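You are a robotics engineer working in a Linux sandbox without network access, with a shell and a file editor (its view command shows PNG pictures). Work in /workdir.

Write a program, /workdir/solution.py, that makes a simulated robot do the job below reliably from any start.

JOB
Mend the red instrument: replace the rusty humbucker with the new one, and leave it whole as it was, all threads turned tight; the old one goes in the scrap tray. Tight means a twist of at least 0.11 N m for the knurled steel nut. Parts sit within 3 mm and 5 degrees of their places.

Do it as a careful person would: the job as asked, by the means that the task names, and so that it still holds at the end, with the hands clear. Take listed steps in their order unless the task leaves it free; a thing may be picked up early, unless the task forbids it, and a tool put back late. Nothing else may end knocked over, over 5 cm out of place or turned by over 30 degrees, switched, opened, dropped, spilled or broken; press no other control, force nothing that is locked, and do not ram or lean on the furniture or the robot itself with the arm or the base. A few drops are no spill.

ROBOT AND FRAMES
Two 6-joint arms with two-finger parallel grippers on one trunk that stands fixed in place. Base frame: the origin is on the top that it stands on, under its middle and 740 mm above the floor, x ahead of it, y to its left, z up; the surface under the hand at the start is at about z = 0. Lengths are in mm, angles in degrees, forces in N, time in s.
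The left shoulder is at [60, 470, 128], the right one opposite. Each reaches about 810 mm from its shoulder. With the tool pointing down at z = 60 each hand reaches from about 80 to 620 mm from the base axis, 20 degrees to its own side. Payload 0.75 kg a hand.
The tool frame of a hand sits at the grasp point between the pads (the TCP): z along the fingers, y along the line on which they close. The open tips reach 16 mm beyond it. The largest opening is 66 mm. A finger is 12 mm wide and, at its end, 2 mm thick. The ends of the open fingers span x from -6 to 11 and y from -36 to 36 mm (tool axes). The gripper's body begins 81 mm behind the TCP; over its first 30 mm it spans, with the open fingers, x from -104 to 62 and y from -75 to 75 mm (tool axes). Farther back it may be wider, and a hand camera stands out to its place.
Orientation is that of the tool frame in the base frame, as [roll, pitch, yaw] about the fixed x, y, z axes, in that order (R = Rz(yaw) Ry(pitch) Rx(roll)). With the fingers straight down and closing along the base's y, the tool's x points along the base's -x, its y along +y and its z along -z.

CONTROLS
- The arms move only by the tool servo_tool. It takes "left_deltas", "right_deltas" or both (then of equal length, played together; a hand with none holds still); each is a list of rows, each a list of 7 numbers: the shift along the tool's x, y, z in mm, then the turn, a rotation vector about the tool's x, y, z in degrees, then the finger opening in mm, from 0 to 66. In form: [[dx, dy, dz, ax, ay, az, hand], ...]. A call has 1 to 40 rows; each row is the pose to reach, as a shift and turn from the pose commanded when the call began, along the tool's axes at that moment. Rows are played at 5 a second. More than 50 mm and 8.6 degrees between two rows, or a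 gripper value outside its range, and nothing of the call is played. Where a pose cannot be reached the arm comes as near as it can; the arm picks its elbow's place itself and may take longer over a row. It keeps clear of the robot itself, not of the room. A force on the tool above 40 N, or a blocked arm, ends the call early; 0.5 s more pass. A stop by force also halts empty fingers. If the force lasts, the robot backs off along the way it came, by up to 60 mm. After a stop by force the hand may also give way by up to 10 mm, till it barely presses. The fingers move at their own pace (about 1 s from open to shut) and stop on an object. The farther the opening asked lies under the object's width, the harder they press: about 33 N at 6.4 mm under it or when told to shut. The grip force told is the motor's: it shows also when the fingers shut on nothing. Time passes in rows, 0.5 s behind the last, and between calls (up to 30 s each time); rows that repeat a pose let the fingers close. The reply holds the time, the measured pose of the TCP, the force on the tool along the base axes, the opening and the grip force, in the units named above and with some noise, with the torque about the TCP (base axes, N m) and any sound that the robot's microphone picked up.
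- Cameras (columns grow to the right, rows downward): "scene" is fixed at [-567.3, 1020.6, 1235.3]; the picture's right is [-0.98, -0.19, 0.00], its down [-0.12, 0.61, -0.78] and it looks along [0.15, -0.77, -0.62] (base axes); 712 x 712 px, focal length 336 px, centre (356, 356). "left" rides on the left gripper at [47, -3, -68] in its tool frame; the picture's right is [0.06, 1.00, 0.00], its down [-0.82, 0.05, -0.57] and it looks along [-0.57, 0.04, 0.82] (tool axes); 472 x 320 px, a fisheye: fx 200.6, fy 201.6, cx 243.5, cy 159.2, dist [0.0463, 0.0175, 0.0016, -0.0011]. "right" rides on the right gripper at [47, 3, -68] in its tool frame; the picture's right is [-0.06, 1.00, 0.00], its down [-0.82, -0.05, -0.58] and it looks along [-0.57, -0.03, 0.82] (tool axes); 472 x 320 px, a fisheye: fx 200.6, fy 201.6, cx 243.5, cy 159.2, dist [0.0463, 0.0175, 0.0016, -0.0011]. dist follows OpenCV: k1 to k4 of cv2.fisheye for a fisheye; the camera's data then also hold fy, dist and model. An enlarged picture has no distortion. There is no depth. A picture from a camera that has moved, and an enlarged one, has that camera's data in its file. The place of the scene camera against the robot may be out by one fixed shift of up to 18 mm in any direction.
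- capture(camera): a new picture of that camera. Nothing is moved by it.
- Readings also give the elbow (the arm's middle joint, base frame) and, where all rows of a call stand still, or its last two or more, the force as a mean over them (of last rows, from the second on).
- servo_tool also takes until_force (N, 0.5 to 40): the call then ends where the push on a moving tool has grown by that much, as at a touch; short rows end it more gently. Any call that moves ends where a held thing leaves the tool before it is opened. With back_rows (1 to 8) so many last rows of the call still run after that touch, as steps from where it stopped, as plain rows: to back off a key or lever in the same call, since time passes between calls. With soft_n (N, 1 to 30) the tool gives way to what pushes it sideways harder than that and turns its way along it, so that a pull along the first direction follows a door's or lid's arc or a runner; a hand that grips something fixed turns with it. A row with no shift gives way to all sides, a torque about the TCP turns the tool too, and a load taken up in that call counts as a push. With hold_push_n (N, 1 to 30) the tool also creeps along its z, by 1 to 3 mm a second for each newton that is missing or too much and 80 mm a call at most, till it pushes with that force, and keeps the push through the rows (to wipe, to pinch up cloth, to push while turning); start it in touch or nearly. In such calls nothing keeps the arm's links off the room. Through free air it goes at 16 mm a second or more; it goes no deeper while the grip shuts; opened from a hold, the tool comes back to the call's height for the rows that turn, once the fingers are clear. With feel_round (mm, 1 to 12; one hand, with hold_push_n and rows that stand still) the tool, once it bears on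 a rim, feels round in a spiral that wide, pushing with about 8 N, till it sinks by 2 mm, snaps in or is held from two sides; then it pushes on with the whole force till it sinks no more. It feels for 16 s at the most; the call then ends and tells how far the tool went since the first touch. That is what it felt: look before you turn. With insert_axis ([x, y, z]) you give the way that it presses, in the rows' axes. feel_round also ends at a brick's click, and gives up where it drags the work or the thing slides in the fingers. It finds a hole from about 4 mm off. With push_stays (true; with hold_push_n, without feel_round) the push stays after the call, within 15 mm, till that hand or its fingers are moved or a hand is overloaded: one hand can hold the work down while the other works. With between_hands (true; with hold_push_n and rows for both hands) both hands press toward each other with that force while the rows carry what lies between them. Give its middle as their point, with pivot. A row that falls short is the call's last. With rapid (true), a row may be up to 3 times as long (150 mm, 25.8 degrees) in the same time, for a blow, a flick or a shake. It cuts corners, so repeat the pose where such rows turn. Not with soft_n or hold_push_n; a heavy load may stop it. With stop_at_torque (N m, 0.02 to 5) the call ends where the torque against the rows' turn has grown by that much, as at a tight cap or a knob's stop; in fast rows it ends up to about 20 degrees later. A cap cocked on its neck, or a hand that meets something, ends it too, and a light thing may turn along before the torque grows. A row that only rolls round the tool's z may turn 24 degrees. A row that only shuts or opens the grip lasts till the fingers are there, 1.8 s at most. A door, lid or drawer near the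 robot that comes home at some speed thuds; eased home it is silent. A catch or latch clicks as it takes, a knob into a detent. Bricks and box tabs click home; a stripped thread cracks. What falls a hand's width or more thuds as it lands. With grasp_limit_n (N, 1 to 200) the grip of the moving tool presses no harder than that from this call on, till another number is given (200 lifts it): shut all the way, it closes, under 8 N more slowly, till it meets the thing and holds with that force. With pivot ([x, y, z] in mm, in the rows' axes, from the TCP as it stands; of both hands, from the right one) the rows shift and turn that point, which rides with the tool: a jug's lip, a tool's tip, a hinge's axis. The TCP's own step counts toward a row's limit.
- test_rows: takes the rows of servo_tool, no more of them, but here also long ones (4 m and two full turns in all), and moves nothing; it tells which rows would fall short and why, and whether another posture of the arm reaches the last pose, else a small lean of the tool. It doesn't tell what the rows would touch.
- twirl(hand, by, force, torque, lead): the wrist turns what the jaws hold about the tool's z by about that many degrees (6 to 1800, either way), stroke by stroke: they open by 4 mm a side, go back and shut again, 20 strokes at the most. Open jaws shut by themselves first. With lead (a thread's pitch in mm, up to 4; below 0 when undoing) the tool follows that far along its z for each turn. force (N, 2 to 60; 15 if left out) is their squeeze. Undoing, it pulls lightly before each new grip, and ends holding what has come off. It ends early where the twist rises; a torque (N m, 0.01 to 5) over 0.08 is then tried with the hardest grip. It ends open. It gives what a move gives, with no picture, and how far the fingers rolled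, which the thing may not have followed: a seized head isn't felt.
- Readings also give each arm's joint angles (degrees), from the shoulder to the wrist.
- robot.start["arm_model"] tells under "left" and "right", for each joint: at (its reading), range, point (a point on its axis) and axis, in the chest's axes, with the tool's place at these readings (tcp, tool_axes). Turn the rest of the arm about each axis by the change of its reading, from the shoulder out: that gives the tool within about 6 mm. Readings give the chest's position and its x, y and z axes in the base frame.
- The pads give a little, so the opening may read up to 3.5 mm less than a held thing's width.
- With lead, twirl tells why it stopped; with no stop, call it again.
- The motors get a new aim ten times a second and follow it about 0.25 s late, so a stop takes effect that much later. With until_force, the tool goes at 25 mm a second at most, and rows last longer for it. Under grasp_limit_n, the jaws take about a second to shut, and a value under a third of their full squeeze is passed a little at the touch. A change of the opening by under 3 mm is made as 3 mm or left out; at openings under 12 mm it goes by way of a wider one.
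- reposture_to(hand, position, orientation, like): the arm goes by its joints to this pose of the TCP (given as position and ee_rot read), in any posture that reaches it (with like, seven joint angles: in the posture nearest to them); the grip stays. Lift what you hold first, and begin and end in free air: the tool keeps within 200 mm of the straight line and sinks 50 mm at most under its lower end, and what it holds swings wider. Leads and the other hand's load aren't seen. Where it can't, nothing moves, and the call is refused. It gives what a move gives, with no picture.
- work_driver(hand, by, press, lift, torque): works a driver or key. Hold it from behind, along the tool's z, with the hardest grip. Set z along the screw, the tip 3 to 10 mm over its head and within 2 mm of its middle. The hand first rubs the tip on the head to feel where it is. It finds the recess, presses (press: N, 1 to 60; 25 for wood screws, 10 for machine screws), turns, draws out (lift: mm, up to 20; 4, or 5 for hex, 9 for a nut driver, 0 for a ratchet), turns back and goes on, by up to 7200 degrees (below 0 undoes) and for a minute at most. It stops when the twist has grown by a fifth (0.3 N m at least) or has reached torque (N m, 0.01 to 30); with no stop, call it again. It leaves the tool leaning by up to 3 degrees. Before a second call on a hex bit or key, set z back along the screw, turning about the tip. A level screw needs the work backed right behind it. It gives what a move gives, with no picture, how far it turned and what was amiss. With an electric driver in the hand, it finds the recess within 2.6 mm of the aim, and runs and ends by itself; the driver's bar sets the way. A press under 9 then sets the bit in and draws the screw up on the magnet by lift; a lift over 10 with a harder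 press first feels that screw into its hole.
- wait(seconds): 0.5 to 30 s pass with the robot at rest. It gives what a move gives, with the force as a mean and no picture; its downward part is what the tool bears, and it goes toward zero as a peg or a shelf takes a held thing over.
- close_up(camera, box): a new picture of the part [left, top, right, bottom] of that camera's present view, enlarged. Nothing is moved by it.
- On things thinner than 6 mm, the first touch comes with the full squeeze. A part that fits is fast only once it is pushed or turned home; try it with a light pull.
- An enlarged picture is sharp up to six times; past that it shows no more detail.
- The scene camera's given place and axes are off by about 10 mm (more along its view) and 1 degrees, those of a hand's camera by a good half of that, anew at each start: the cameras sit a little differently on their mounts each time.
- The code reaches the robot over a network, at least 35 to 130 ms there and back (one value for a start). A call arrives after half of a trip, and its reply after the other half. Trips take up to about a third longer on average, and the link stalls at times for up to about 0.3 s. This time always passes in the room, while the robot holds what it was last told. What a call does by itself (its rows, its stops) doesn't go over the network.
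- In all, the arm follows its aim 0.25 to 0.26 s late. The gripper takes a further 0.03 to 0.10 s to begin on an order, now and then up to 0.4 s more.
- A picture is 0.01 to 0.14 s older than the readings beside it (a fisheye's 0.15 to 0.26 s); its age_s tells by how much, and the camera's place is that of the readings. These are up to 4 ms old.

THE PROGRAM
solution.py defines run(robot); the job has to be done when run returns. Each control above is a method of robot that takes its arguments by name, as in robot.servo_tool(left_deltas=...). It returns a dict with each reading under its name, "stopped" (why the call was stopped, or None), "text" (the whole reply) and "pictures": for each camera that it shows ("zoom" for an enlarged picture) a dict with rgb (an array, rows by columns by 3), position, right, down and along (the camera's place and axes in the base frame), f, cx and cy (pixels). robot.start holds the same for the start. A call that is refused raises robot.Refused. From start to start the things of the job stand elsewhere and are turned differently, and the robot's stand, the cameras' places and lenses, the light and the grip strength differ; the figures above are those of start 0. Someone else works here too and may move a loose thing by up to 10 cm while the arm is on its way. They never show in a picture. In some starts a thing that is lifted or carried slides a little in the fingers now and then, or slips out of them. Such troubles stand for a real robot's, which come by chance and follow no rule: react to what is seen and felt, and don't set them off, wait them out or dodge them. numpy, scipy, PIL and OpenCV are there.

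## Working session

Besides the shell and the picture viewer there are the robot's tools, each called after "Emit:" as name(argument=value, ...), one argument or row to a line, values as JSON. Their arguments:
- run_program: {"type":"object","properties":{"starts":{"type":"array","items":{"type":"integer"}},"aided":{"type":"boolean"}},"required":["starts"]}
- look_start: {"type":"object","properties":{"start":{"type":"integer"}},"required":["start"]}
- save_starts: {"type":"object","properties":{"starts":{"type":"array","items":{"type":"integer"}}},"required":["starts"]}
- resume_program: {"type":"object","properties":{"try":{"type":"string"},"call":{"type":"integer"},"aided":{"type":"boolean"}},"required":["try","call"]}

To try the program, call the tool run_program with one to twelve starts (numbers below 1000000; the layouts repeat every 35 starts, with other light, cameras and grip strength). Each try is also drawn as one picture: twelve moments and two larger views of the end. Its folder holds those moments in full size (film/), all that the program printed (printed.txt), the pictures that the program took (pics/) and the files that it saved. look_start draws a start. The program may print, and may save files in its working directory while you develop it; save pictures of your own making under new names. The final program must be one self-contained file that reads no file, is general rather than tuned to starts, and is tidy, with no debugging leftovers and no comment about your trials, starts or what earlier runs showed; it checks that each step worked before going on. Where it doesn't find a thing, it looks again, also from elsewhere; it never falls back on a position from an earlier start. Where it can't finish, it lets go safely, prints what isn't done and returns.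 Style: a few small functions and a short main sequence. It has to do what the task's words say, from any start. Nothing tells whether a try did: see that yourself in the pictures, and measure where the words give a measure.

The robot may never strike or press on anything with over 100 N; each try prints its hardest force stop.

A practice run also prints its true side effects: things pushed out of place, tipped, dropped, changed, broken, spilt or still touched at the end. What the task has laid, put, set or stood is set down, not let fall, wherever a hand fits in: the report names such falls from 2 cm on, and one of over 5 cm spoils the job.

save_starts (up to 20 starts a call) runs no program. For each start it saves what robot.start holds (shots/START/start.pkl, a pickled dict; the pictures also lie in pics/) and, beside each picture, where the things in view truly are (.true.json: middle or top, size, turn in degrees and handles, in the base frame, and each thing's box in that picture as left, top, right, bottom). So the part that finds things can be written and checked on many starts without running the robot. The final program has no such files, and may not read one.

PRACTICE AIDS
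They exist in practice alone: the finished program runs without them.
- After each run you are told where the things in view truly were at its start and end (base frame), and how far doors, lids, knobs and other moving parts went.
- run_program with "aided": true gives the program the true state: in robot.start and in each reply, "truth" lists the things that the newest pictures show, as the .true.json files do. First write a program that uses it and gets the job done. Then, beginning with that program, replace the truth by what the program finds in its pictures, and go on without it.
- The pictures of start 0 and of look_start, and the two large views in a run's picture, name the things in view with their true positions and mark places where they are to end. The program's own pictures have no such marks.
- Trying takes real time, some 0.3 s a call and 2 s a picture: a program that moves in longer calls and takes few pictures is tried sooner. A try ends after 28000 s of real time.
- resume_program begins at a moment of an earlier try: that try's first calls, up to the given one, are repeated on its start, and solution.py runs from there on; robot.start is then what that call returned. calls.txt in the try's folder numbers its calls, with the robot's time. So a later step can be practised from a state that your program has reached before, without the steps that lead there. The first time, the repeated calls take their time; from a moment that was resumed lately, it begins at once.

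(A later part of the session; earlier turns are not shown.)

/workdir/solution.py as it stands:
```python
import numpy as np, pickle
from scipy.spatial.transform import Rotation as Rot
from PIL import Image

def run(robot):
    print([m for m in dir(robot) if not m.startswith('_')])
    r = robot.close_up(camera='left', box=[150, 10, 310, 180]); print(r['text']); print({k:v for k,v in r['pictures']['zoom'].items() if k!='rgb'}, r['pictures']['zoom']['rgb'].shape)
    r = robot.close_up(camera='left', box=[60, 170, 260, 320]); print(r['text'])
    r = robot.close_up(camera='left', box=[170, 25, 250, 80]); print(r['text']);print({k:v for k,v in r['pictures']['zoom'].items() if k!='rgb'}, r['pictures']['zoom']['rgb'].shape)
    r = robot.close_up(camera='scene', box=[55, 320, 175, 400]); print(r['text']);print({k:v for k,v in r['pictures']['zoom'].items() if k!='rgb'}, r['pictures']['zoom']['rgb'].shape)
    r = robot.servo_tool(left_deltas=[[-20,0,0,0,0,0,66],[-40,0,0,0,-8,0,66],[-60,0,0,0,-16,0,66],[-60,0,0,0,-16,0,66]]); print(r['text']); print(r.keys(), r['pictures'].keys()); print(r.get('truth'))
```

Emit:
run_program(
  starts=[1],
  aided=true,
)

```text
start 1: the program ran to its end; ended at 2 s after 5 calls; force stops 0; side effects: none; picture: runs/004_start1/film.png
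truly, at the start (base frame, mm): new humbucker middle [253.0, -275.0, 14.0], turned 87.0 degrees; scratch plate middle [349.0, 17.0, 58.0], turned -90.0 degrees; knurled steel nut middle [277.0, 65.0, 56.0], turned -90.0 degrees; knurled steel nut middle [270.0, 15.0, 56.0], turned -90.0 degrees; knurled steel nut middle [266.0, -33.0, 56.0], turned -90.0 degrees; dome knob middle [277.0, 65.0, 71.0], turned -90.0 degrees; dome knob middle [270.0, 15.0, 71.0], turned -90.0 degrees; rusty humbucker middle [366.0, -13.0, 50.0], turned -90.0 degrees; leaflet middle [623.0, -112.0, 133.0], turned -92.0 degrees; scrap tray middle [519.0, -424.0, 15.0], turned -85.0 degrees; bass tuner middle [202.0, 325.0, 28.0], turned -92.0 degrees
truly, at the end (base frame, mm): new humbucker middle [253.0, -275.0, 14.0], turned 87.0 degrees; scratch plate middle [349.0, 17.0, 58.0], turned -90.0 degrees; knurled steel nut middle [277.0, 65.0, 56.0], turned -90.0 degrees; knurled steel nut middle [270.0, 15.0, 56.0], turned -90.0 degrees; knurled steel nut middle [266.0, -33.0, 56.0], turned -90.0 degrees; dome knob middle [277.0, 65.0, 71.0], turned -90.0 degrees; dome knob middle [270.0, 15.0, 71.0], turned -90.0 degrees; rusty humbucker middle [366.0, -13.0, 50.0], turned -90.0 degrees; leaflet middle [623.0, -112.0, 133.0], turned -92.0 degrees; scrap tray middle [519.0, -424.0, 15.0], turned -85.0 degrees; bass tuner middle [202.0, 325.0, 28.0], turned -92.0 degrees
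13.8, 99.9, 58.7]
left_elbow: [162.0, 276.9, 342.2]
right_position: [336.7, -247.3, 276.6]
right_ee_rot: [-179.4, -0.5, 179.9]
right_ft_force: [-0.6, -0.5, -1.6]
right_wrist_torque: [0.05, -0.02, 0.01]
right_finger_gap: 65.9
right_finger_force: 0.2
right_joint angles: [38.9, 0.5, 0.0, 80.2, -0.1, 100.1, 38.9]
right_elbow: [108.0, -430.9, 428.0]
left joints allow a turn about the tool's z of: [230.0, -110.0]
chest position: [0.3, -0.0, 128.0]
chest axes: [[1.0, 0.0, 0.0], [0.0, 1.0, 0.0], [0.0, 0.0, 1.0]]
dict_keys(['stopped', 'text', 'time_s', 'left_position', 'left_ee_rot', 'left_ft_force', 'left_wrist_torque', 'left_finger_gap', 'left_finger_force', 'left_joint angles', 'left_elbow', 'right_position', 'right_ee_rot', 'right_ft_force', 'right_wrist_torque', 'right_finger_gap', 'right_finger_force', 'right_joint angles', 'right_elbow', "left joints allow a turn about the tool's z of", 'chest position', 'chest axes', 'truth', 'pictures']) dict_keys([])
[{'name': 'new humbucker', 'centre': [253.0, -275.0, 14.0], 'size': [38.0, 86.0, 27.0], 'yaw': 87.0, 'tilt': 0, 'foot_top_z': [0.0, 27.0]}, {'name': 'scratch plate', 'centre': [349.0, 17.0, 58.0], 'size': [151.0, 221.0, 16.0], 'yaw': -90.0, 'tilt': 0, 'foot_top_z': [50.0, 67.0]}, {'name': 'knurled steel nut', 'centre': [277.0, 65.0, 56.0], 'size': [18.0, 17.0, 8.0], 'yaw': -90.0, 'tilt': 0, 'foot_top_z': [52.0, 60.0]}, {'name': 'knurled steel nut', 'centre': [270.0, 15.0, 56.0], 'size': [18.0, 17.0, 8.0], 'yaw': -90.0, 'tilt': 0, 'foot_top_z': [52.0, 60.0]}, {'name': 'knurled steel nut', 'centre': [266.0, -33.0, 56.0], 'size': [18.0, 17.0, 8.0], 'yaw': -90.0, 'tilt': 0, 'foot_top_z': [52.0, 60.0]}, {'name': 'dome knob', 'centre': [277.0, 65.0, 71.0], 'size': [21.0, 20.0, 18.0], 'yaw': -90.0, 'tilt': 0, 'foot_top_z': [62.0,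 80.0]}, {'name': 'dome knob', 'centre': [270.0, 15.0, 71.0], 'size': [21.0, 20.0, 18.0], 'yaw': -90.0, 'tilt': 0, 'foot_top_z': [62.0, 80.0]}, {'name': 'rusty humbucker', 'centre': [366.0, -13.0, 50.0], 'size': [38.0, 86.0, 27.0], 'yaw': -90.0, 'tilt': 0, 'foot_top_z': [36.0, 63.0]}, {'name': 'leaflet', 'centre': [623.0, -112.0, 133.0], 'size': [420.0, 193.0, 265.0], 'yaw': -92.0, 'tilt': 0, 'foot_top_z': [0.0, 265.0]}, {'name': 'scrap tray', 'centre': [519.0, -424.0, 15.0], 'size': [130.0, 130.0, 30.0], 'yaw': -85.0, 'tilt': 0, 'foot_top_z': [0.0, 30.0]}, {'name': 'bass tuner', 'centre': [202.0, 325.0, 28.0], 'size': [78.0, 30.0, 57.0], 'yaw': -92.0, 'tilt': 0, 'foot_top_z': [0.0, 57.0]}]
```

```bash
cd /workdir; ls -R runs/004_start1; cat runs/004_start1/calls.txt; cut -c1-400 runs/004_start1/printed.txt | head -70
```

```text
runs/004_start1:
calls.txt
film
film.png
pics
printed.txt
solution.py

runs/004_start1/film:
00_0s.png
01_0s.png
02_0s.png
03_0s.png
04_0s.png
05_0s.png
06_2s.png
07_2s.png
08_2s.png
09_2s.png
10_2s.png
11_2s.png

runs/004_start1/pics:
000_left.json
000_left.png
000_right.json
000_right.png
000_scene.json
000_scene.png
001_zoom.json
001_zoom.png
002_zoom.json
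002_zoom.png
003_zoom.json
003_zoom.png
004_zoom.json
004_zoom.png
1 0.1 s close_up
2 0.2 s close_up
3 0.3 s close_up
4 0.4 s close_up
5 1.8 s servo_tool
['Refused', 'start']
2.23 times; it has an f, cx and cy of its own
{'position': array([240.2,  25. , 307.8]), 'right': array([-0.0531,  0.9985,  0.0151]), 'down': array([0.8211, 0.0351, 0.5696]), 'along': array([ 0.5682,  0.0427, -0.8218]), 'f': 448.0, 'cx': 277.7, 'cy': 422.4, 'age_s': 0.201} (472, 472, 3)
1.43 times; it has an f, cx and cy of its own
4.95 times; it has an f, cx and cy of its own
{'position': array([240.3,  24.8, 307.3]), 'right': array([-0.0533,  0.9985,  0.0148]), 'down': array([0.8208, 0.0353, 0.5701]), 'along': array([ 0.5686,  0.0425, -0.8215]), 'f': 993.1, 'cx': 434.8, 'cy': 835.0, 'age_s': 0.211} (472, 472, 3)
5.93 times; it has an f, cx and cy of its own
{'position': array([-1706.9,   665.2,   693. ]), 'right': array([-0.8244, -0.5661,  0.    ]), 'down': array([-0.1553,  0.2261, -0.9616]), 'along': array([ 0.5443, -0.7927, -0.2743]), 'f': 2066.1, 'cx': 1785.9, 'cy': 332.3, 'age_s': 0.046} (712, 712, 3)
time_s: 1.8
left_position: [348.4, 27.1, 231.2]
left_ee_rot: [178.5, 14.7, 179.6]
left_ft_force: [6.2, -11.5, 5.1]
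left_wrist_torque: [0.11, 0.15, 0.06]
left_finger_gap: 65.9
left_finger_force: 0.0
left_joint angles: [62.0, 34.4, 0.0, 39.7, -13.8, 99.9, 58.7]
left_elbow: [162.0, 276.9, 342.2]
right_position: [336.7, -247.3, 276.6]
right_ee_rot: [-179.4, -0.5, 179.9]
right_ft_force: [-0.6, -0.5, -1.6]
right_wrist_torque: [0.05, -0.02, 0.01]
right_finger_gap: 65.9
right_finger_force: 0.2
right_joint angles: [38.9, 0.5, 0.0, 80.2, -0.1, 100.1, 38.9]
right_elbow: [108.0, -430.9, 428.0]
left joints allow a turn about the tool's z of: [230.0, -110.0]
chest position: [0.3, -0.0, 128.0]
chest axes: [[1.0, 0.0, 0.0], [0.0, 1.0, 0.0], [0.0, 0.0, 1.0]]
dict_keys(['stopped', 'text', 'time_s', 'left_position', 'left_ee_rot', 'left_ft_force', 'left_wrist_torque', 'left_finger_gap', 'left_finger_force', 'left_joint angles', 'left_elbow', 'right_position', 'right_ee_rot', 'right_ft_force', 'right_wrist_torque', 'right_finger_gap', 'right_finger_force', 'right_joint angles', 'right_elbow', "left joints allow a turn about the tool's z of", 'chest posit
[{'name': 'new humbucker', 'centre': [253.0, -275.0, 14.0], 'size': [38.0, 86.0, 27.0], 'yaw': 87.0, 'tilt': 0, 'foot_top_z': [0.0, 27.0]}, {'name': 'scratch plate', 'centre': [349.0, 17.0, 58.0], 'size': [151.0, 221.0, 16.0], 'yaw': -90.0, 'tilt': 0, 'foot_top_z': [50.0, 67.0]}, {'name': 'knurled steel nut', 'centre': [277.0, 65.0, 56.0], 'size': [18.0, 17.0, 8.0], 'yaw': -90.0, 'tilt': 0, 'foot_
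```

View /workdir/runs/004_start1/film.png

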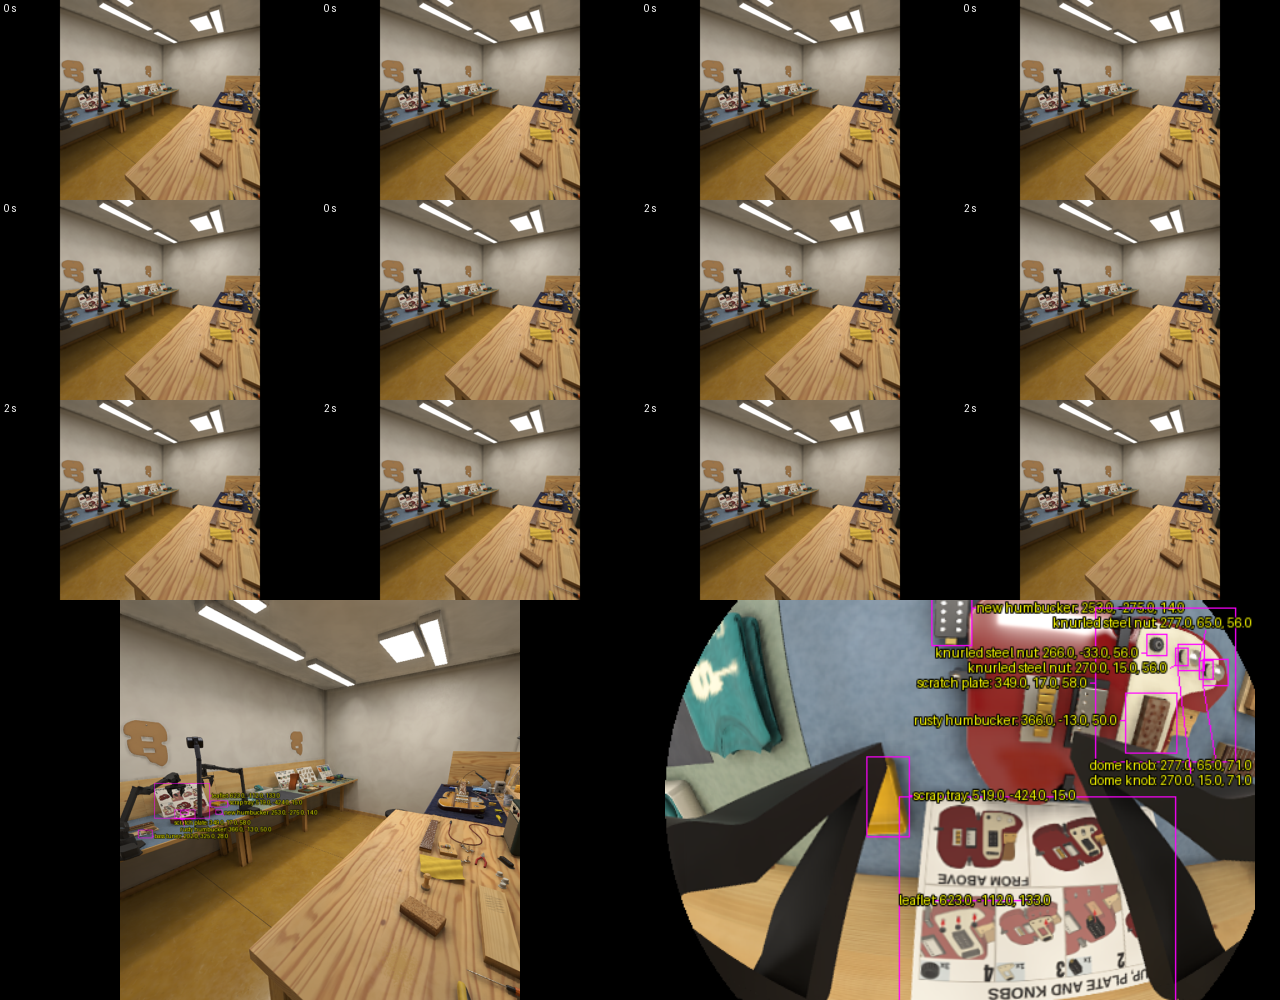

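```bash
cd /workdir; cat > mont.py <<'E'
import sys
from PIL import Image, ImageDraw
def mont(files,out,cols=2,rot=0,h=None):
    ims=[Image.open(f).convert('RGB').rotate(rot) for f in files]
    if h: ims=[i.resize((int(i.width*h/i.height),h),Image.LANCZOS) for i in ims]
    W=max(i.width for i in ims);H=max(i.height for i in ims)
    rows=(len(ims)+cols-1)//cols
    m=Image.new('RGB',(W*cols,H*rows))
    for k,i in enumerate(ims):
        ImageDraw.Draw(i).text((3,3),'/'.join(files[k].split('/')[-3::2]),fill=(255,255,0))
        m.paste(i,((k%cols)*W,(k//cols)*H))
    m.save(out)
if __name__=='__main__':
    import argparse
    p=argparse.ArgumentParser();p.add_argument('f',nargs='+');p.add_argument('-c',type=int,default=2);p.add_argument('-r',type=int,default=0);p.add_argument('-H',type=int,default=None);p.add_argument('-o',default='m.png')
    a=p.parse_args();mont(a.f,a.o,a.c,a.r,a.H)
E
python3 mont.py runs/004_start1/pics/00[1-4]_zoom.png -H 472
```

```text
(no output)
```

View /workdir/m.png

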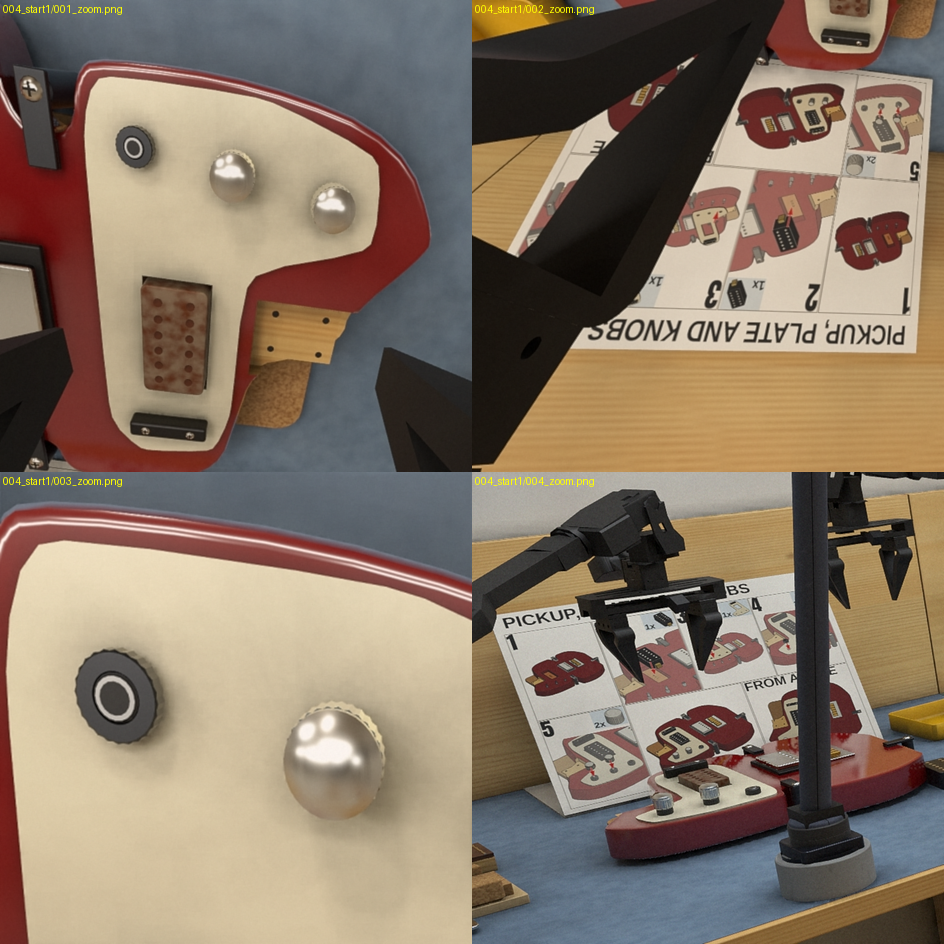

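```bash
cd /workdir; mkdir -p dev; cat > dev/x0.py <<'E'
import numpy as np, pickle, json
from scipy.spatial.transform import Rotation as Rot
np.set_printoptions(precision=2, suppress=True, linewidth=200)
DOWN = np.diag([-1.0, 1.0, -1.0])
def Rz(a): return Rot.from_euler('z', a, degrees=True).as_matrix()
def Ry(a): return Rot.from_euler('y', a, degrees=True).as_matrix()
def Rx(a): return Rot.from_euler('x', a, degrees=True).as_matrix()
class Arm:
    def __init__(s, robot, side):
        s.robot, s.side, s.r = robot, side, robot.start
        s.gap = min(66, robot.start[side+'_finger_gap'])
    @property
    def p(s): return np.array(s.r[s.side+'_position'], float)
    @property
    def R(s): return Rot.from_euler('xyz', s.r[s.side+'_ee_rot'], degrees=True).as_matrix()
    def go(s, p, R=None, gap=None, step=30, **kw):
        R = s.R if R is None else R
        if gap is not None: s.gap = gap
        d = s.R.T @ (np.array(p, float) - s.p); w = Rot.from_matrix(s.R.T @ R).as_rotvec(degrees=True)
        n = int(max(np.ceil(np.linalg.norm(d)/step), np.ceil(np.linalg.norm(w)/7), 1))
        rows = [[*map(float, d*k/n), *map(float, w*k/n), float(s.gap)] for k in range(1, n+1)]
        s.r = s.robot.servo_tool(**{s.side+'_deltas': rows+[rows[-1]]}, **kw)
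        print(s.side, 'go', np.array(p), '->', s.p, s.r[s.side+'_ee_rot'], 'F', s.r[s.side+'_ft_force'], 'gap', s.r[s.side+'_finger_gap'], s.r['stopped'])
        return s.r
    def cap(s): return s.robot.capture(camera=s.side)['pictures'][s.side]
    def zoom(s, box): return s.robot.close_up(camera=s.side, box=[int(b) for b in box])['pictures']['zoom']
E
cat dev/x0.py > solution.py; cat >> solution.py <<'E'
def run(robot):
    L = Arm(robot,'left'); R = Arm(robot,'right')
    L.go([330,250,280], DOWN)
    R.go([380,-110,200], Ry(-5)@DOWN)
    R.go([380,-110,220], Rz(0)@Ry(-5)@DOWN)
    R.cap()
    R.go([380,-110,260], Ry(-50)@DOWN)
    R.cap()
    R.zoom([130,0,360,150])
    R.go([420,-30,300], Ry(-45)@DOWN)
    R.cap()
    R.go([420,-110,250], Ry(-25)@DOWN)
    R.cap()
    robot.capture(camera='scene')
E
```

```text
(no output)
```

Emit:
run_program(
  starts=[3],
)

```text
start 3: the program ran to its end; ended at 11 s after 12 calls; force stops 0; side effects: none; picture: runs/005_start3/film.png
truly, at the start (base frame, mm): new humbucker middle [237.0, -276.0, 14.0], turned 84.0 degrees; scratch plate middle [349.0, 17.0, 58.0], turned -90.0 degrees; knurled steel nut middle [277.0, 65.0, 56.0], turned -90.0 degrees; knurled steel nut middle [270.0, 15.0, 56.0], turned -90.0 degrees; knurled steel nut middle [266.0, -33.0, 56.0], turned -90.0 degrees; dome knob middle [277.0, 65.0, 71.0], turned -90.0 degrees; dome knob middle [270.0, 15.0, 71.0], turned -90.0 degrees; rusty humbucker middle [366.0, -13.0, 50.0], turned -90.0 degrees; scrap tray top [375.0, -360.0, 4.0], turned -89.0 degrees; scrap tray middle [375.0, -360.0, 15.0], turned -89.0 degrees; leaflet middle [620.0, -174.0, 133.0], turned -87.0 degrees; bass tuner middle [202.0, 325.0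, 28.0], turned -92.0 degrees
truly, at the end (base frame, mm): new humbucker middle [237.0, -276.0, 14.0], turned 84.0 degrees; scratch plate middle [349.0, 17.0, 58.0], turned -90.0 degrees; knurled steel nut middle [266.0, -33.0, 56.0], turned -90.0 degrees; dome knob middle [277.0, 65.0, 71.0], turned -90.0 degrees; dome knob middle [270.0, 15.0, 71.0], turned -90.0 degrees; rusty humbucker middle [366.0, -13.0, 50.0], turned -90.0 degrees; scrap tray top [375.0, -360.0, 4.0], turned -89.0 degrees; leaflet middle [620.0, -174.0, 133.0], turned -87.0 degrees; bass tuner middle [202.0, 325.0, 28.0], turned -92.0 degrees; scrap tray middle [375.0, -360.0, 15.0], turned -89.0 degrees; bass tuner middle [204.0, 440.0, 28.0], turned -88.0 degrees; bass neck middle [415.0, 566.0, 13.0], turned -90.0 degrees; bass tuner middle [201.0, 555.0, 28.0], turned -94.0 degrees
left go [330 250 280] -> [333.6 248.9 277.3] [-179.7, -0.3, -179.9] F [5.4, -4.5, 2.8] gap 66.0 None
right go [ 380 -110  200] -> [ 379.9 -112.5  199.9] [-179.6, 4.7, -179.8] F [-5.1, -5.9, -3.1] gap 66.0 None
right go [ 380 -110  220] -> [ 381.5 -109.   221.3] [179.8, 5.2, 179.6] F [-5.3, -6.6, -4.7] gap 66.0 None
right go [ 380 -110  260] -> [ 380.2 -107.2  251.5] [-179.2, 49.7, -179.7] F [3.2, 6.4, 1.7] gap 66.0 None
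right go [420 -30 300] -> [414.8 -30.5 308.2] [179.5, 45.7, -179.6] F [-4.9, -10.0, -5.3] gap 66.0 None
right go [ 420 -110  250] -> [ 422.8 -108.5  240.5] [-179.7, 24.4, 179.8] F [5.0, 5.9, 2.3] gap 66.0 None
```

```bash
cd /workdir; ls runs/005_start3/pics; python3 mont.py runs/005_start3/pics/00[1-5]_*.png -H 400 -r 180
```

```text
000_left.json
000_left.png
000_right.json
000_right.png
000_scene.json
000_scene.png
005_right.json
005_right.png
007_right.json
007_right.png
008_zoom.json
008_zoom.png
010_right.json
010_right.png
013_right.json
013_right.png
014_scene.json
014_scene.png
```

View /workdir/m.png

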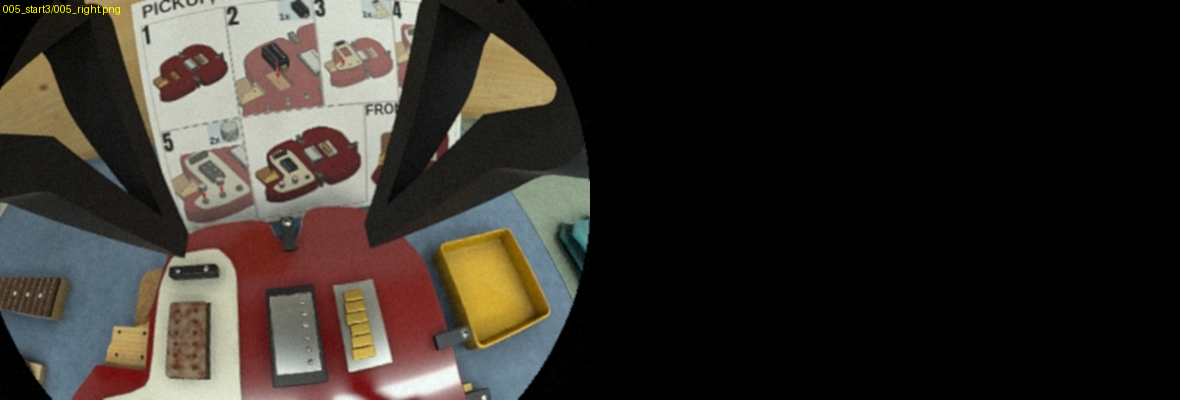

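```bash
cd /workdir; python3 mont.py runs/005_start3/pics/00[78]_*.png runs/005_start3/pics/01[03]_*.png -H 400 -r 180
```

```text
(no output)
```

View /workdir/m.png

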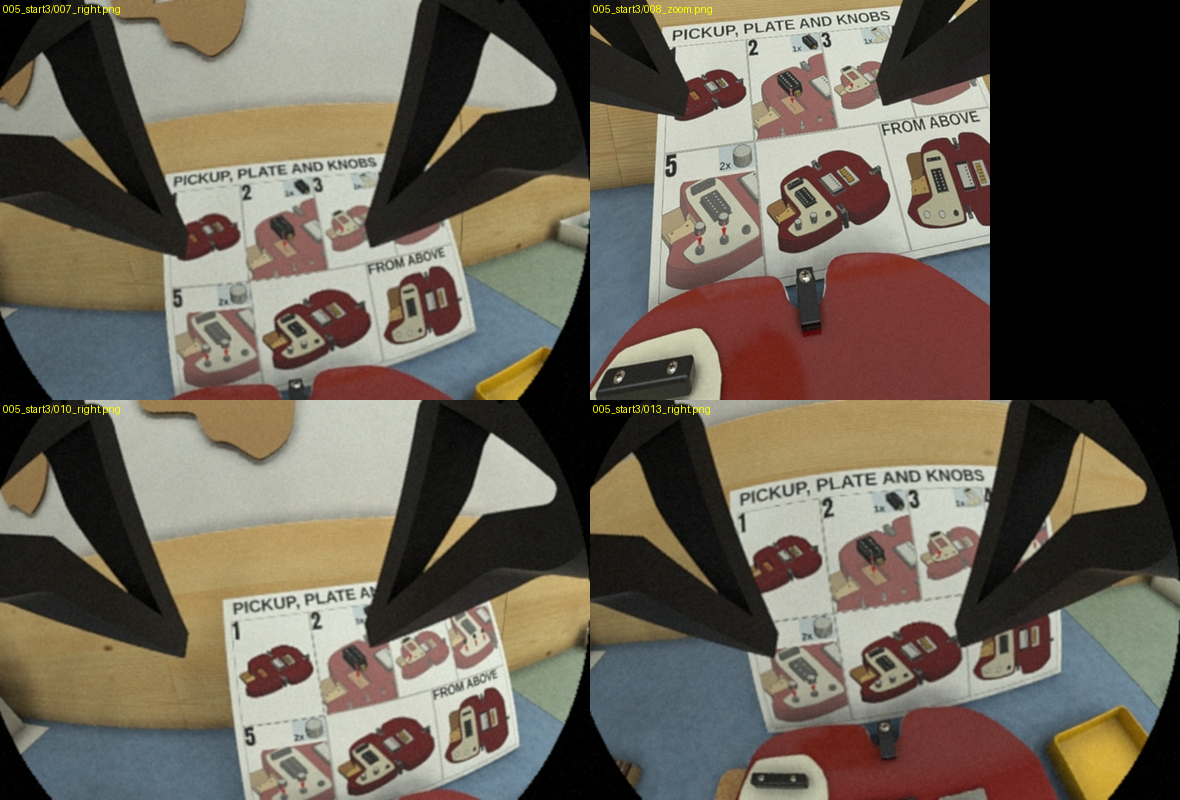

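```bash
cd /workdir; cat dev/x0.py > solution.py; cat >> solution.py <<'E'
def proj(pic,P):
    v=np.array(P,float)-pic['position']; x,y,z=v@pic['right'],v@pic['down'],v@pic['along']
    r=np.hypot(x,y); th=np.arctan2(r,z); k=pic['dist']; td=th*(1+k[0]*th**2+k[1]*th**4+k[2]*th**6+k[3]*th**8)
    return np.array([pic['cx']+pic['f']*td*x/r, pic['cy']+pic['fy']*td*y/r])
def zoom_at(A,P,half):
    pic=dict(A.robot.start['pictures'][A.side])
    R0=Rot.from_euler('xyz', A.robot.start[A.side+'_ee_rot'], degrees=True).as_matrix(); p0=np.array(A.robot.start[A.side+'_position'])
    M=A.R@R0.T
    for k in ('right','down','along'): pic[k]=M@pic[k]
    pic['position']=A.p+M@(pic['position']-p0)
    u=proj(pic,P)
    return A.zoom([max(u[0]-half,0),max(u[1]-half,0),min(u[0]+half,472),min(u[1]+half,320)])
def run(robot):
    L = Arm(robot,'left'); R = Arm(robot,'right')
    L.go([330,250,280], DOWN)
    R.go([430,-170,300], Ry(-42)@DOWN)
    R.cap()
    for dy in (150,50,-50,-150):
        zoom_at(R,[620+28,-174+dy,185],28)
    for dy in (150,20,-130):
        zoom_at(R,[620-40,-174+dy,75],32)
    R.go([300,-276,130], DOWN); zoom_at(R,[237,-276,14],55)
    R.go([260,-276,80], Ry(-20)@DOWN); zoom_at(R,[237,-276,14],75)
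    R.go([260,-276,130], DOWN)
    R.go([260,-276,130], Rz(90)@DOWN)
    R.go([237,-330,90], Rz(90)@Ry(-15)@DOWN); zoom_at(R,[237,-276,14],75)
    R.go([260,-276,130], DOWN)
    R.go([260,-276,130], Rz(-90)@DOWN)
    R.go([237,-230,100], Rz(-90)@Ry(-15)@DOWN); zoom_at(R,[237,-276,14],75)
    R.go([260,-276,200], DOWN)
    R.go([260,-276,200], Rz(90)@DOWN)
    R.go([340,-130,140], Rz(90)@Ry(-15)@DOWN); zoom_at(R,[340,0,55],75);zoom_at(R,[270,15,65],40);zoom_at(R,[366,-13,55],40);zoom_at(R,[425,-13,55],40)
    robot.capture(camera='scene')
E
```

```text
(no output)
```

Emit:
run_program(
  starts=[3],
)

```text
start 3: the program ran to its end; ended at 34 s after 30 calls; force stops 0; side effects: none; picture: runs/006_start3/film.png
truly, at the start (base frame, mm): new humbucker middle [237.0, -276.0, 14.0], turned 84.0 degrees; scratch plate middle [349.0, 17.0, 58.0], turned -90.0 degrees; knurled steel nut middle [277.0, 65.0, 56.0], turned -90.0 degrees; knurled steel nut middle [270.0, 15.0, 56.0], turned -90.0 degrees; knurled steel nut middle [266.0, -33.0, 56.0], turned -90.0 degrees; dome knob middle [277.0, 65.0, 71.0], turned -90.0 degrees; dome knob middle [270.0, 15.0, 71.0], turned -90.0 degrees; rusty humbucker middle [366.0, -13.0, 50.0], turned -90.0 degrees; scrap tray top [375.0, -360.0, 4.0], turned -89.0 degrees; scrap tray middle [375.0, -360.0, 15.0], turned -89.0 degrees; leaflet middle [620.0, -174.0, 133.0], turned -87.0 degrees; bass tuner middle [202.0, 325.0, 28.0], turned -92.0 degrees
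truly, at the end (base frame, mm): new humbucker middle [237.0, -276.0, 14.0], turned 84.0 degrees; scratch plate middle [349.0, 17.0, 58.0], turned -90.0 degrees; knurled steel nut middle [277.0, 65.0, 56.0], turned -90.0 degrees; knurled steel nut middle [270.0, 15.0, 56.0], turned -90.0 degrees; knurled steel nut middle [266.0, -33.0, 56.0], turned -90.0 degrees; dome knob middle [277.0, 65.0, 71.0], turned -90.0 degrees; dome knob middle [270.0, 15.0, 71.0], turned -90.0 degrees; rusty humbucker middle [366.0, -13.0, 50.0], turned -90.0 degrees; scrap tray top [375.0, -360.0, 4.0], turned -89.0 degrees; scrap tray middle [375.0, -360.0, 15.0], turned -89.0 degrees; leaflet middle [620.0, -174.0, 133.0], turned -87.0 degrees; bass tuner middle [202.0, 325.0, 28.0], turned -92.0 degrees; bass tuner middle [204.0, 440.0, 28.0], turned -88.0 degrees; bass neck middle [415.0, 566.0, 13.0], turned -90.0 degrees; bass tuner middle [201.0, 555.0, 28.0], turned -94.0 degrees
left go [330 250 280] -> [333.6 248.9 277.3] [-179.7, -0.3, -179.9] F [5.4, -4.5, 2.8] gap 66.0 None
right go [ 430 -170  300] -> [ 429.7 -172.4  301. ] [-179.7, 41.7, -179.8] F [-2.1, -2.5, -1.0] gap 66.0 None
right go [ 300 -276  130] -> [ 302.7 -272.6  125.7] [-179.7, 0.2, 179.9] F [4.2, 3.8, 1.0] gap 66.0 None
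right go [ 260 -276   80] -> [ 260.2 -275.8   81.2] [179.6, 20.2, 179.9] F [2.5, 4.1, 0.4] gap 66.0 None
right go [ 260 -276  130] -> [ 256.2 -277.7  129.7] [179.9, 0.4, 179.9] F [-3.2, -2.7, -2.5] gap 66.0 None
right go [ 260 -276  130] -> [ 261.5 -276.2  130.8] [179.4, 0.1, -89.8] F [-2.0, -1.5, -1.6] gap 66.0 None
right go [ 237 -330   90] -> [ 237.5 -327.6   91.5] [-180.0, 15.0, -89.9] F [3.2, 2.0, 0.9] gap 66.0 None
right go [ 260 -276  130] -> [ 258.9 -278.8  128.4] [-179.9, 0.1, 179.7] F [-2.2, -3.9, -2.6] gap 66.0 None
right go [ 260 -276  130] -> [ 259.7 -274.7  130.1] [180.0, -0.1, 90.3] F [-2.5, -2.5, 0.4] gap 66.0 None
right go [ 237 -230  100] -> [ 239.3 -230.5  101.5] [179.5, 14.8, 89.8] F [-2.7, -4.7, 0.1] gap 66.0 None
right go [ 260 -276  200] -> [ 259.6 -274.8  194. ] [-179.2, -0.8, 179.7] F [0.8, 0.0, -3.0] gap 66.0 None
right go [ 260 -276  200] -> [ 259.6 -276.2  200.6] [180.0, 0.0, -90.0] F [0.2, 1.4, -2.3] gap 66.0 None
right go [ 340 -130  140] -> [ 339.8 -132.7  145.7] [-179.9, 14.9, -90.0] F [-4.3, -4.6, -1.1] gap 66.0 None
```

```bash
cd /workdir; F=($(ls runs/006_start3/pics/*zoom.png)); python3 mont.py ${F[@]:0:7} -c 4 -r 180 -H 400 -o m.png; python3 mont.py ${F[@]:7:8} -c 4 -r 180 -H 400 -o m2.png
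```

```text
(no output)
```

View /workdir/m.png

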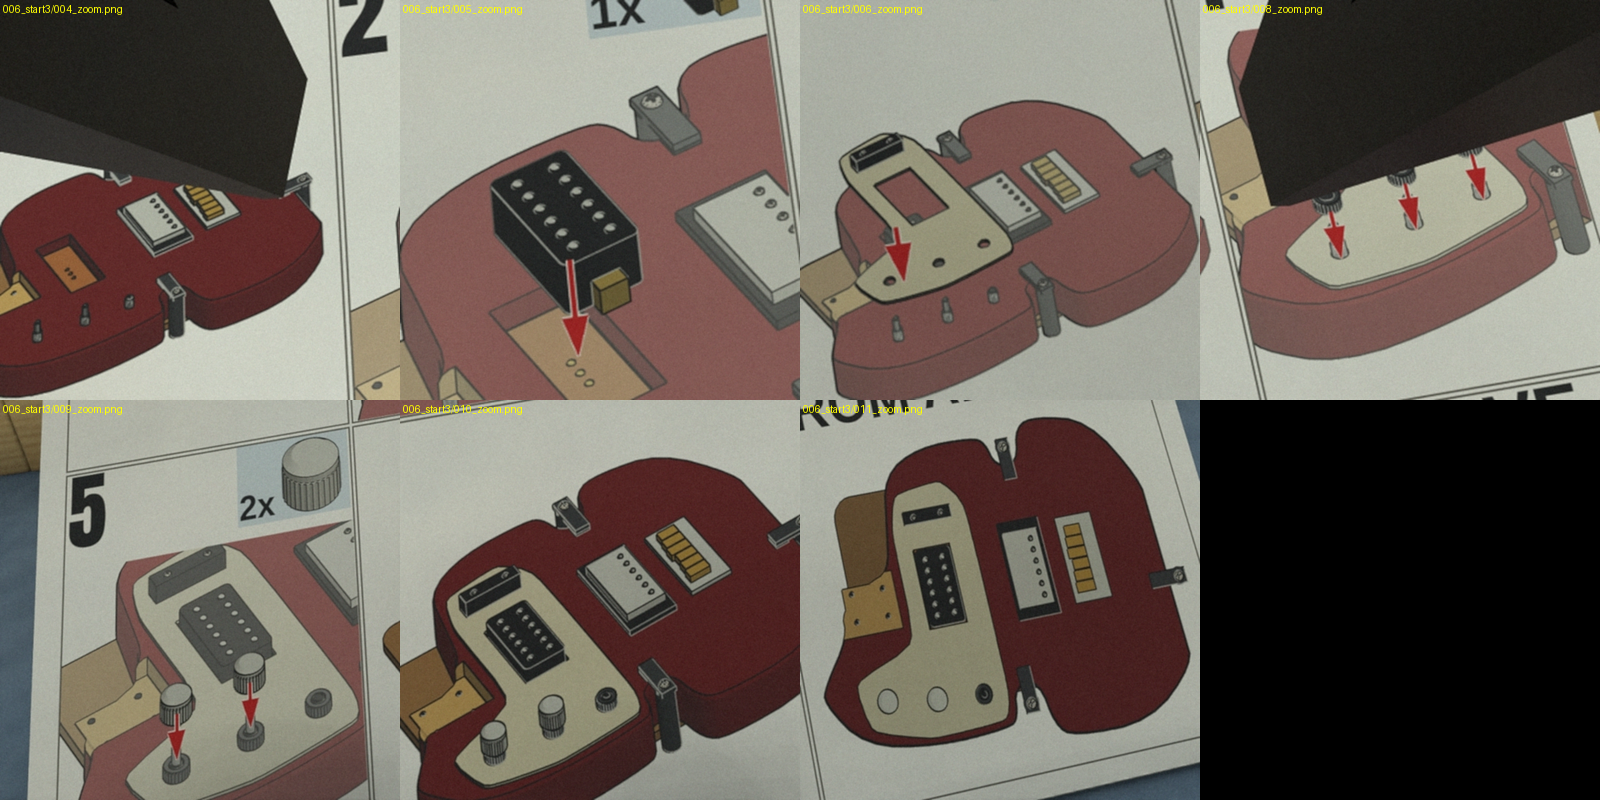

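View /workdir/m2.png

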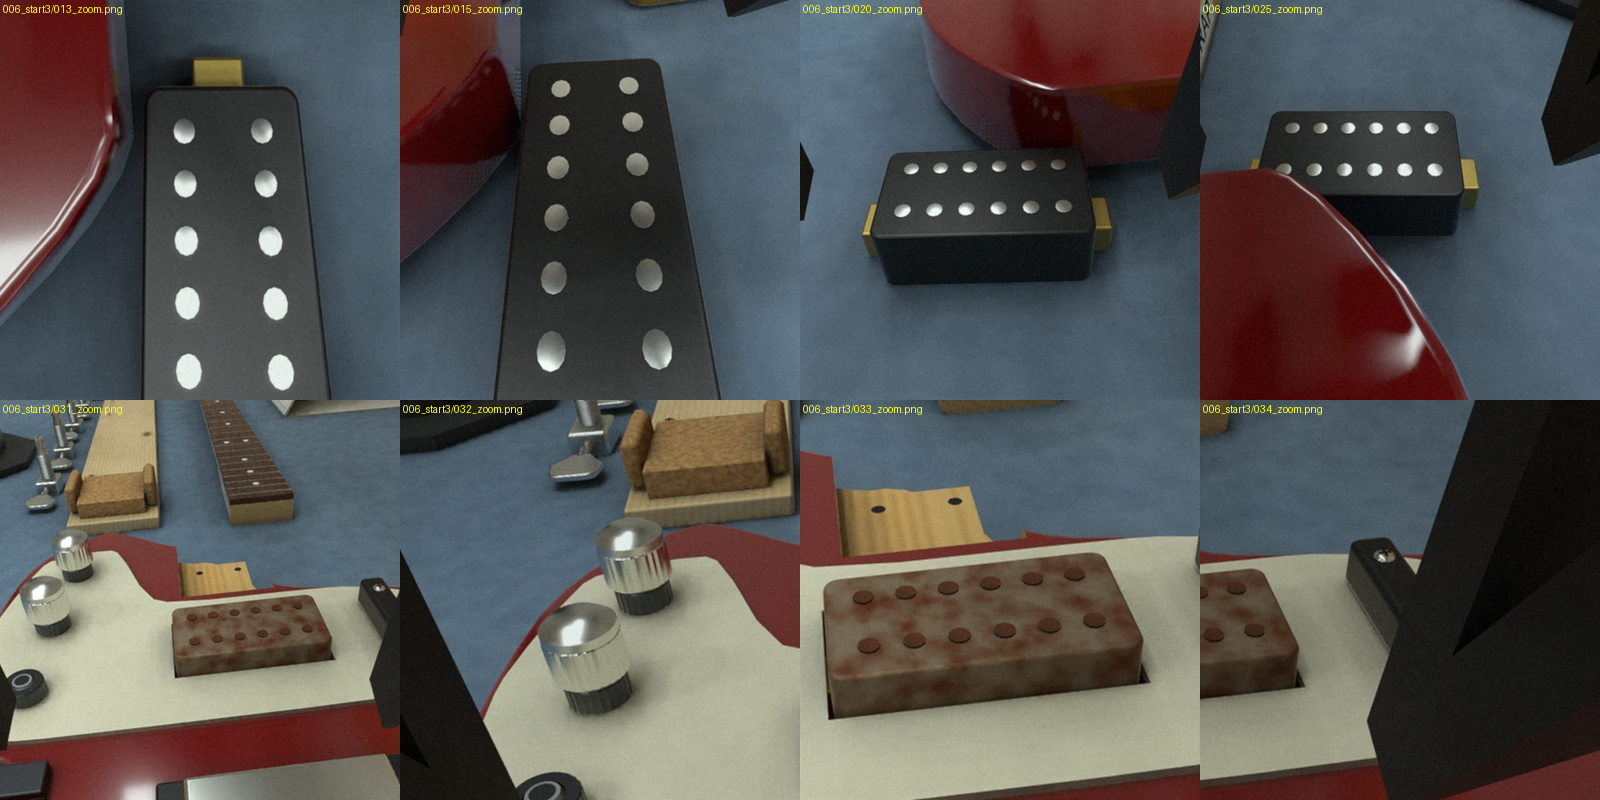

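```bash
cd /workdir; cat >> dev/x0.py <<'E'
def proj(pic,P):
    v=np.array(P,float)-pic['position']; x,y,z=v@pic['right'],v@pic['down'],v@pic['along']
    r=np.hypot(x,y); th=np.arctan2(r,z); k=pic['dist']; td=th*(1+k[0]*th**2+k[1]*th**4+k[2]*th**6+k[3]*th**8)
    return np.array([pic['cx']+pic['f']*td*x/r, pic['cy']+pic['fy']*td*y/r])
def cam_now(A):
    pic=dict(A.robot.start['pictures'][A.side])
    R0=Rot.from_euler('xyz', A.robot.start[A.side+'_ee_rot'], degrees=True).as_matrix(); p0=np.array(A.robot.start[A.side+'_position'])
    M=A.R@R0.T
    for k in ('right','down','along'): pic[k]=M@pic[k]
    pic['position']=A.p+M@(pic['position']-p0)
    return pic
def zoom_at(A,P,half):
    u=proj(cam_now(A),P)
    return A.zoom([max(u[0]-half,0),max(u[1]-half,0),min(u[0]+half,472),min(u[1]+half,320)])
LOG=[]
def log(A,pic,tag=''):
    LOG.append(dict(side=A.side,tag=tag,pic=pic,p=A.p,R=A.R,r={k:v for k,v in A.r.items() if k not in('pictures','text')}))
def save(): pickle.dump(LOG,open('log.pkl','wb'))
E
cat dev/x0.py > solution.py; cat >> solution.py <<'E'
def run(robot):
    L = Arm(robot,'left'); R = Arm(robot,'right')
    L.go([300,330,260], DOWN)
    R.go([330,-200,200], DOWN)
    for yaw,pitch,p in [(0,0,[370,0,170]),(0,0,[330,0,130]),(0,-15,[300,0,130]),(45,0,[340,-10,150]),(90,0,[340,20,160]),(90,-15,[340,-40,150]),(135,0,[320,0,150]),(90,0,[300,0,110]),(45,0,[280,0,105]),(0,0,[280,0,105]),(-45,0,[280,0,105]),(-45,0,[340,0,150]),(0,0,[370,-90,170]),(45,0,[370,-90,170])]:
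        R.go(p, Rz(yaw)@Ry(pitch)@DOWN); robot.wait(seconds=0.5)
        log(R,R.cap(),'fish'); log(R,R.zoom([120,0,360,200]),'wide')
    R.go([300,-150,200], Rz(0)@DOWN)
    R.go([300,-70,150], Rz(0)@DOWN)
    L.go([300,130,190], Rz(-90)@Ry(-40)@DOWN)
    for g in (66,40,20,0):
        R.go(R.p,gap=g); log(R,R.cap(),'gap'); log(R,R.zoom([243-30-g,125-30-g*.8,243+30+g,125+30+g*.8]),'gapz')
    R.go(R.p,gap=20)
    log(L,zoom_at(L,R.p+[0,0,15],35),'side')
    R.go(R.p,Rz(90)@DOWN)
    log(L,zoom_at(L,R.p+[0,0,15],35),'side')
    log(L,L.cap(),'side')
    R.go([300,-330,200], DOWN,gap=66)
    for yaw,pitch,p in [(-45,0,[340,30,160]),(0,0,[340,30,160]),(-90,0,[330,20,160]),(-135,0,[300,20,150]),(-90,0,[280,20,105]),(-45,0,[280,20,105]),(0,0,[280,20,105])]:
        L.go(p, Rz(yaw)@Ry(pitch)@DOWN); robot.wait(seconds=0.5)
        log(L,L.cap(),'fish'); log(L,L.zoom([120,0,360,200]),'wide')
    robot.capture(camera='scene')
    save()
E
```

```text
(no output)
```

Emit:
run_program(
  starts=[3],
)

```text
start 3: the program ran to its end; ended at 98 s after 108 calls; force stops 0; side effects: none; picture: runs/007_start3/film.png
truly, at the start (base frame, mm): new humbucker middle [237.0, -276.0, 14.0], turned 84.0 degrees; scratch plate middle [349.0, 17.0, 58.0], turned -90.0 degrees; knurled steel nut middle [277.0, 65.0, 56.0], turned -90.0 degrees; knurled steel nut middle [270.0, 15.0, 56.0], turned -90.0 degrees; knurled steel nut middle [266.0, -33.0, 56.0], turned -90.0 degrees; dome knob middle [277.0, 65.0, 71.0], turned -90.0 degrees; dome knob middle [270.0, 15.0, 71.0], turned -90.0 degrees; rusty humbucker middle [366.0, -13.0, 50.0], turned -90.0 degrees; scrap tray top [375.0, -360.0, 4.0], turned -89.0 degrees; scrap tray middle [375.0, -360.0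, 15.0], turned -89.0 degrees; leaflet middle [620.0, -174.0, 133.0], turned -87.0 degrees; bass tuner middle [202.0, 325.0, 28.0], turned -92.0 degrees
truly, at the end (base frame, mm): new humbucker middle [237.0, -276.0, 14.0], turned 84.0 degrees; scratch plate middle [349.0, 17.0, 58.0], turned -90.0 degrees; knurled steel nut middle [277.0, 65.0, 56.0], turned -90.0 degrees; knurled steel nut middle [270.0, 15.0, 56.0], turned -90.0 degrees; knurled steel nut middle [266.0, -33.0, 56.0], turned -90.0 degrees; dome knob middle [277.0, 65.0, 71.0], turned -90.0 degrees; dome knob middle [270.0, 15.0, 71.0], turned -90.0 degrees; rusty humbucker middle [366.0, -13.0, 50.0], turned -90.0 degrees; scrap tray top [375.0, -360.0, 4.0], turned -89.0 degrees; scrap tray middle [375.0, -360.0, 15.0], turned -89.0 degrees; bass tuner middle [202.0, 325.0, 28.0], turned -92.0 degrees; folded teal t-shirt middle [324.0, -648.0, 31.0], turned -89.0 degrees; leaflet middle [620.0, -174.0, 133.0], turned -87.0 degrees; folded teal t-shirt middle [327.0, -644.0, 10.0], turned -91.0 degrees; bass tuner middle [204.0, 440.0, 28.0], turned -88.0 degrees
2] F [-5.8, -11.4, -3.7] gap 66.0 None
right go [300   0 110] -> [301.2   0.4 100.7] [179.6, -1.0, -89.5] F [5.5, 11.1, 0.3] gap 66.0 None
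right go [280   0 105] -> [278.7   0.6 102.7] [-179.9, 0.2, -134.9] F [3.6, 6.7, -1.3] gap 66.0 None
right go [280   0 105] -> [278.7  -1.3 104.1] [-179.9, -0.2, -179.8] F [1.7, 4.9, -1.3] gap 66.0 None
right go [280   0 105] -> [280.   -0.4 109.9] [179.9, 0.1, 135.0] F [-1.4, -4.9, -3.3] gap 66.0 None
right go [340   0 150] -> [341.3  -0.3 159.6] [179.1, -0.3, 134.6] F [-6.8, -10.3, -4.2] gap 66.0 None
right go [370 -90 170] -> [369.9 -88.1 159.2] [-179.7, -0.9, 179.9] F [6.7, 9.0, 1.5] gap 66.0 None
right go [370 -90 170] -> [369.3 -90.9 166.3] [-179.9, -0.5, -135.2] F [3.7, 5.3, -0.3] gap 66.0 None
right go [ 300 -150  200] -> [ 300.5 -150.8  204.8] [179.3, 0.7, -179.4] F [5.0, 5.6, 1.8] gap 66.0 None
right go [300 -70 150] -> [297.5 -73.1 154.4] [179.8, 0.3, 179.8] F [-3.8, -6.2, -1.9] gap 66.0 None
left go [300 130 190] -> [294.6 137.2 189.4] [-179.8, 39.4, 90.2] F [-3.4, 3.9, -0.4] gap 66.0 None
right go [297.5 -73.1 154.4] -> [298.  -72.5 155. ] [179.6, 0.4, 179.8] F [-3.6, -5.0, -0.7] gap 66.0 None
right go [298.  -72.5 155. ] -> [298.3 -72.2 154.8] [179.6, 0.4, 179.8] F [-2.4, -4.5, -0.4] gap 40.1 None
right go [298.3 -72.2 154.8] -> [298.4 -72.  154.9] [179.6, 0.4, 179.8] F [-2.3, -4.2, -1.1] gap 20.1 None
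right go [298.4 -72.  154.9] -> [298.5 -71.8 155. ] [179.6, 0.4, 179.8] F [-2.3, -4.5, -0.8] gap 0.0 None
right go [298.5 -71.8 155. ] -> [298.5 -71.7 155.1] [179.6, 0.4, 179.8] F [-2.4, -4.5, -0.9] gap 20.1 None
right go [298.5 -71.7 155.1] -> [298.1 -72.4 155.8] [-179.9, -0.1, -90.1] F [-3.7, -5.6, -1.4] gap 20.1 None
right go [ 300 -330  200] -> [ 303.2 -326.8  198.2] [179.7, -0.3, -179.5] F [4.5, 2.6, 0.9] gap 66.0 None
left go [340  30 160] -> [342.3  26.3 162.3] [-180.0, 0.7, 134.6] F [-5.9, 9.5, -3.4] gap 66.0 None
left go [340  30 160] -> [340.8  28.3 155.2] [179.4, -0.2, -179.8] F [5.1, -7.3, 3.1] gap 66.0 None
left go [330  20 160] -> [330.4  22.1 158.3] [-179.6, -0.5, 90.6] F [-2.7, 4.9, -3.0] gap 66.0 None
left go [300  20 150] -> [299.7  19.1 146.3] [-179.9, -0.1, 44.8] F [5.7, -8.2, 2.2] gap 66.0 None
left go [280  20 105] -> [281.4  19.4 105.4] [-179.9, -0.3, 89.4] F [4.8, -8.9, 0.9] gap 66.0 None
left go [280  20 105] -> [279.3  20.1 103.4] [180.0, 0.1, 135.2] F [2.4, -5.7, -0.3] gap 66.0 None
left go [280  20 105] -> [279.5  20.3 105.1] [-179.8, 0.2, 179.9] F [1.2, -4.1, -1.9] gap 66.0 None
```

```bash
cd /workdir; ls runs/007_start3
```

```text
calls.txt
film
film.png
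log.pkl
pics
printed.txt
solution.py
```

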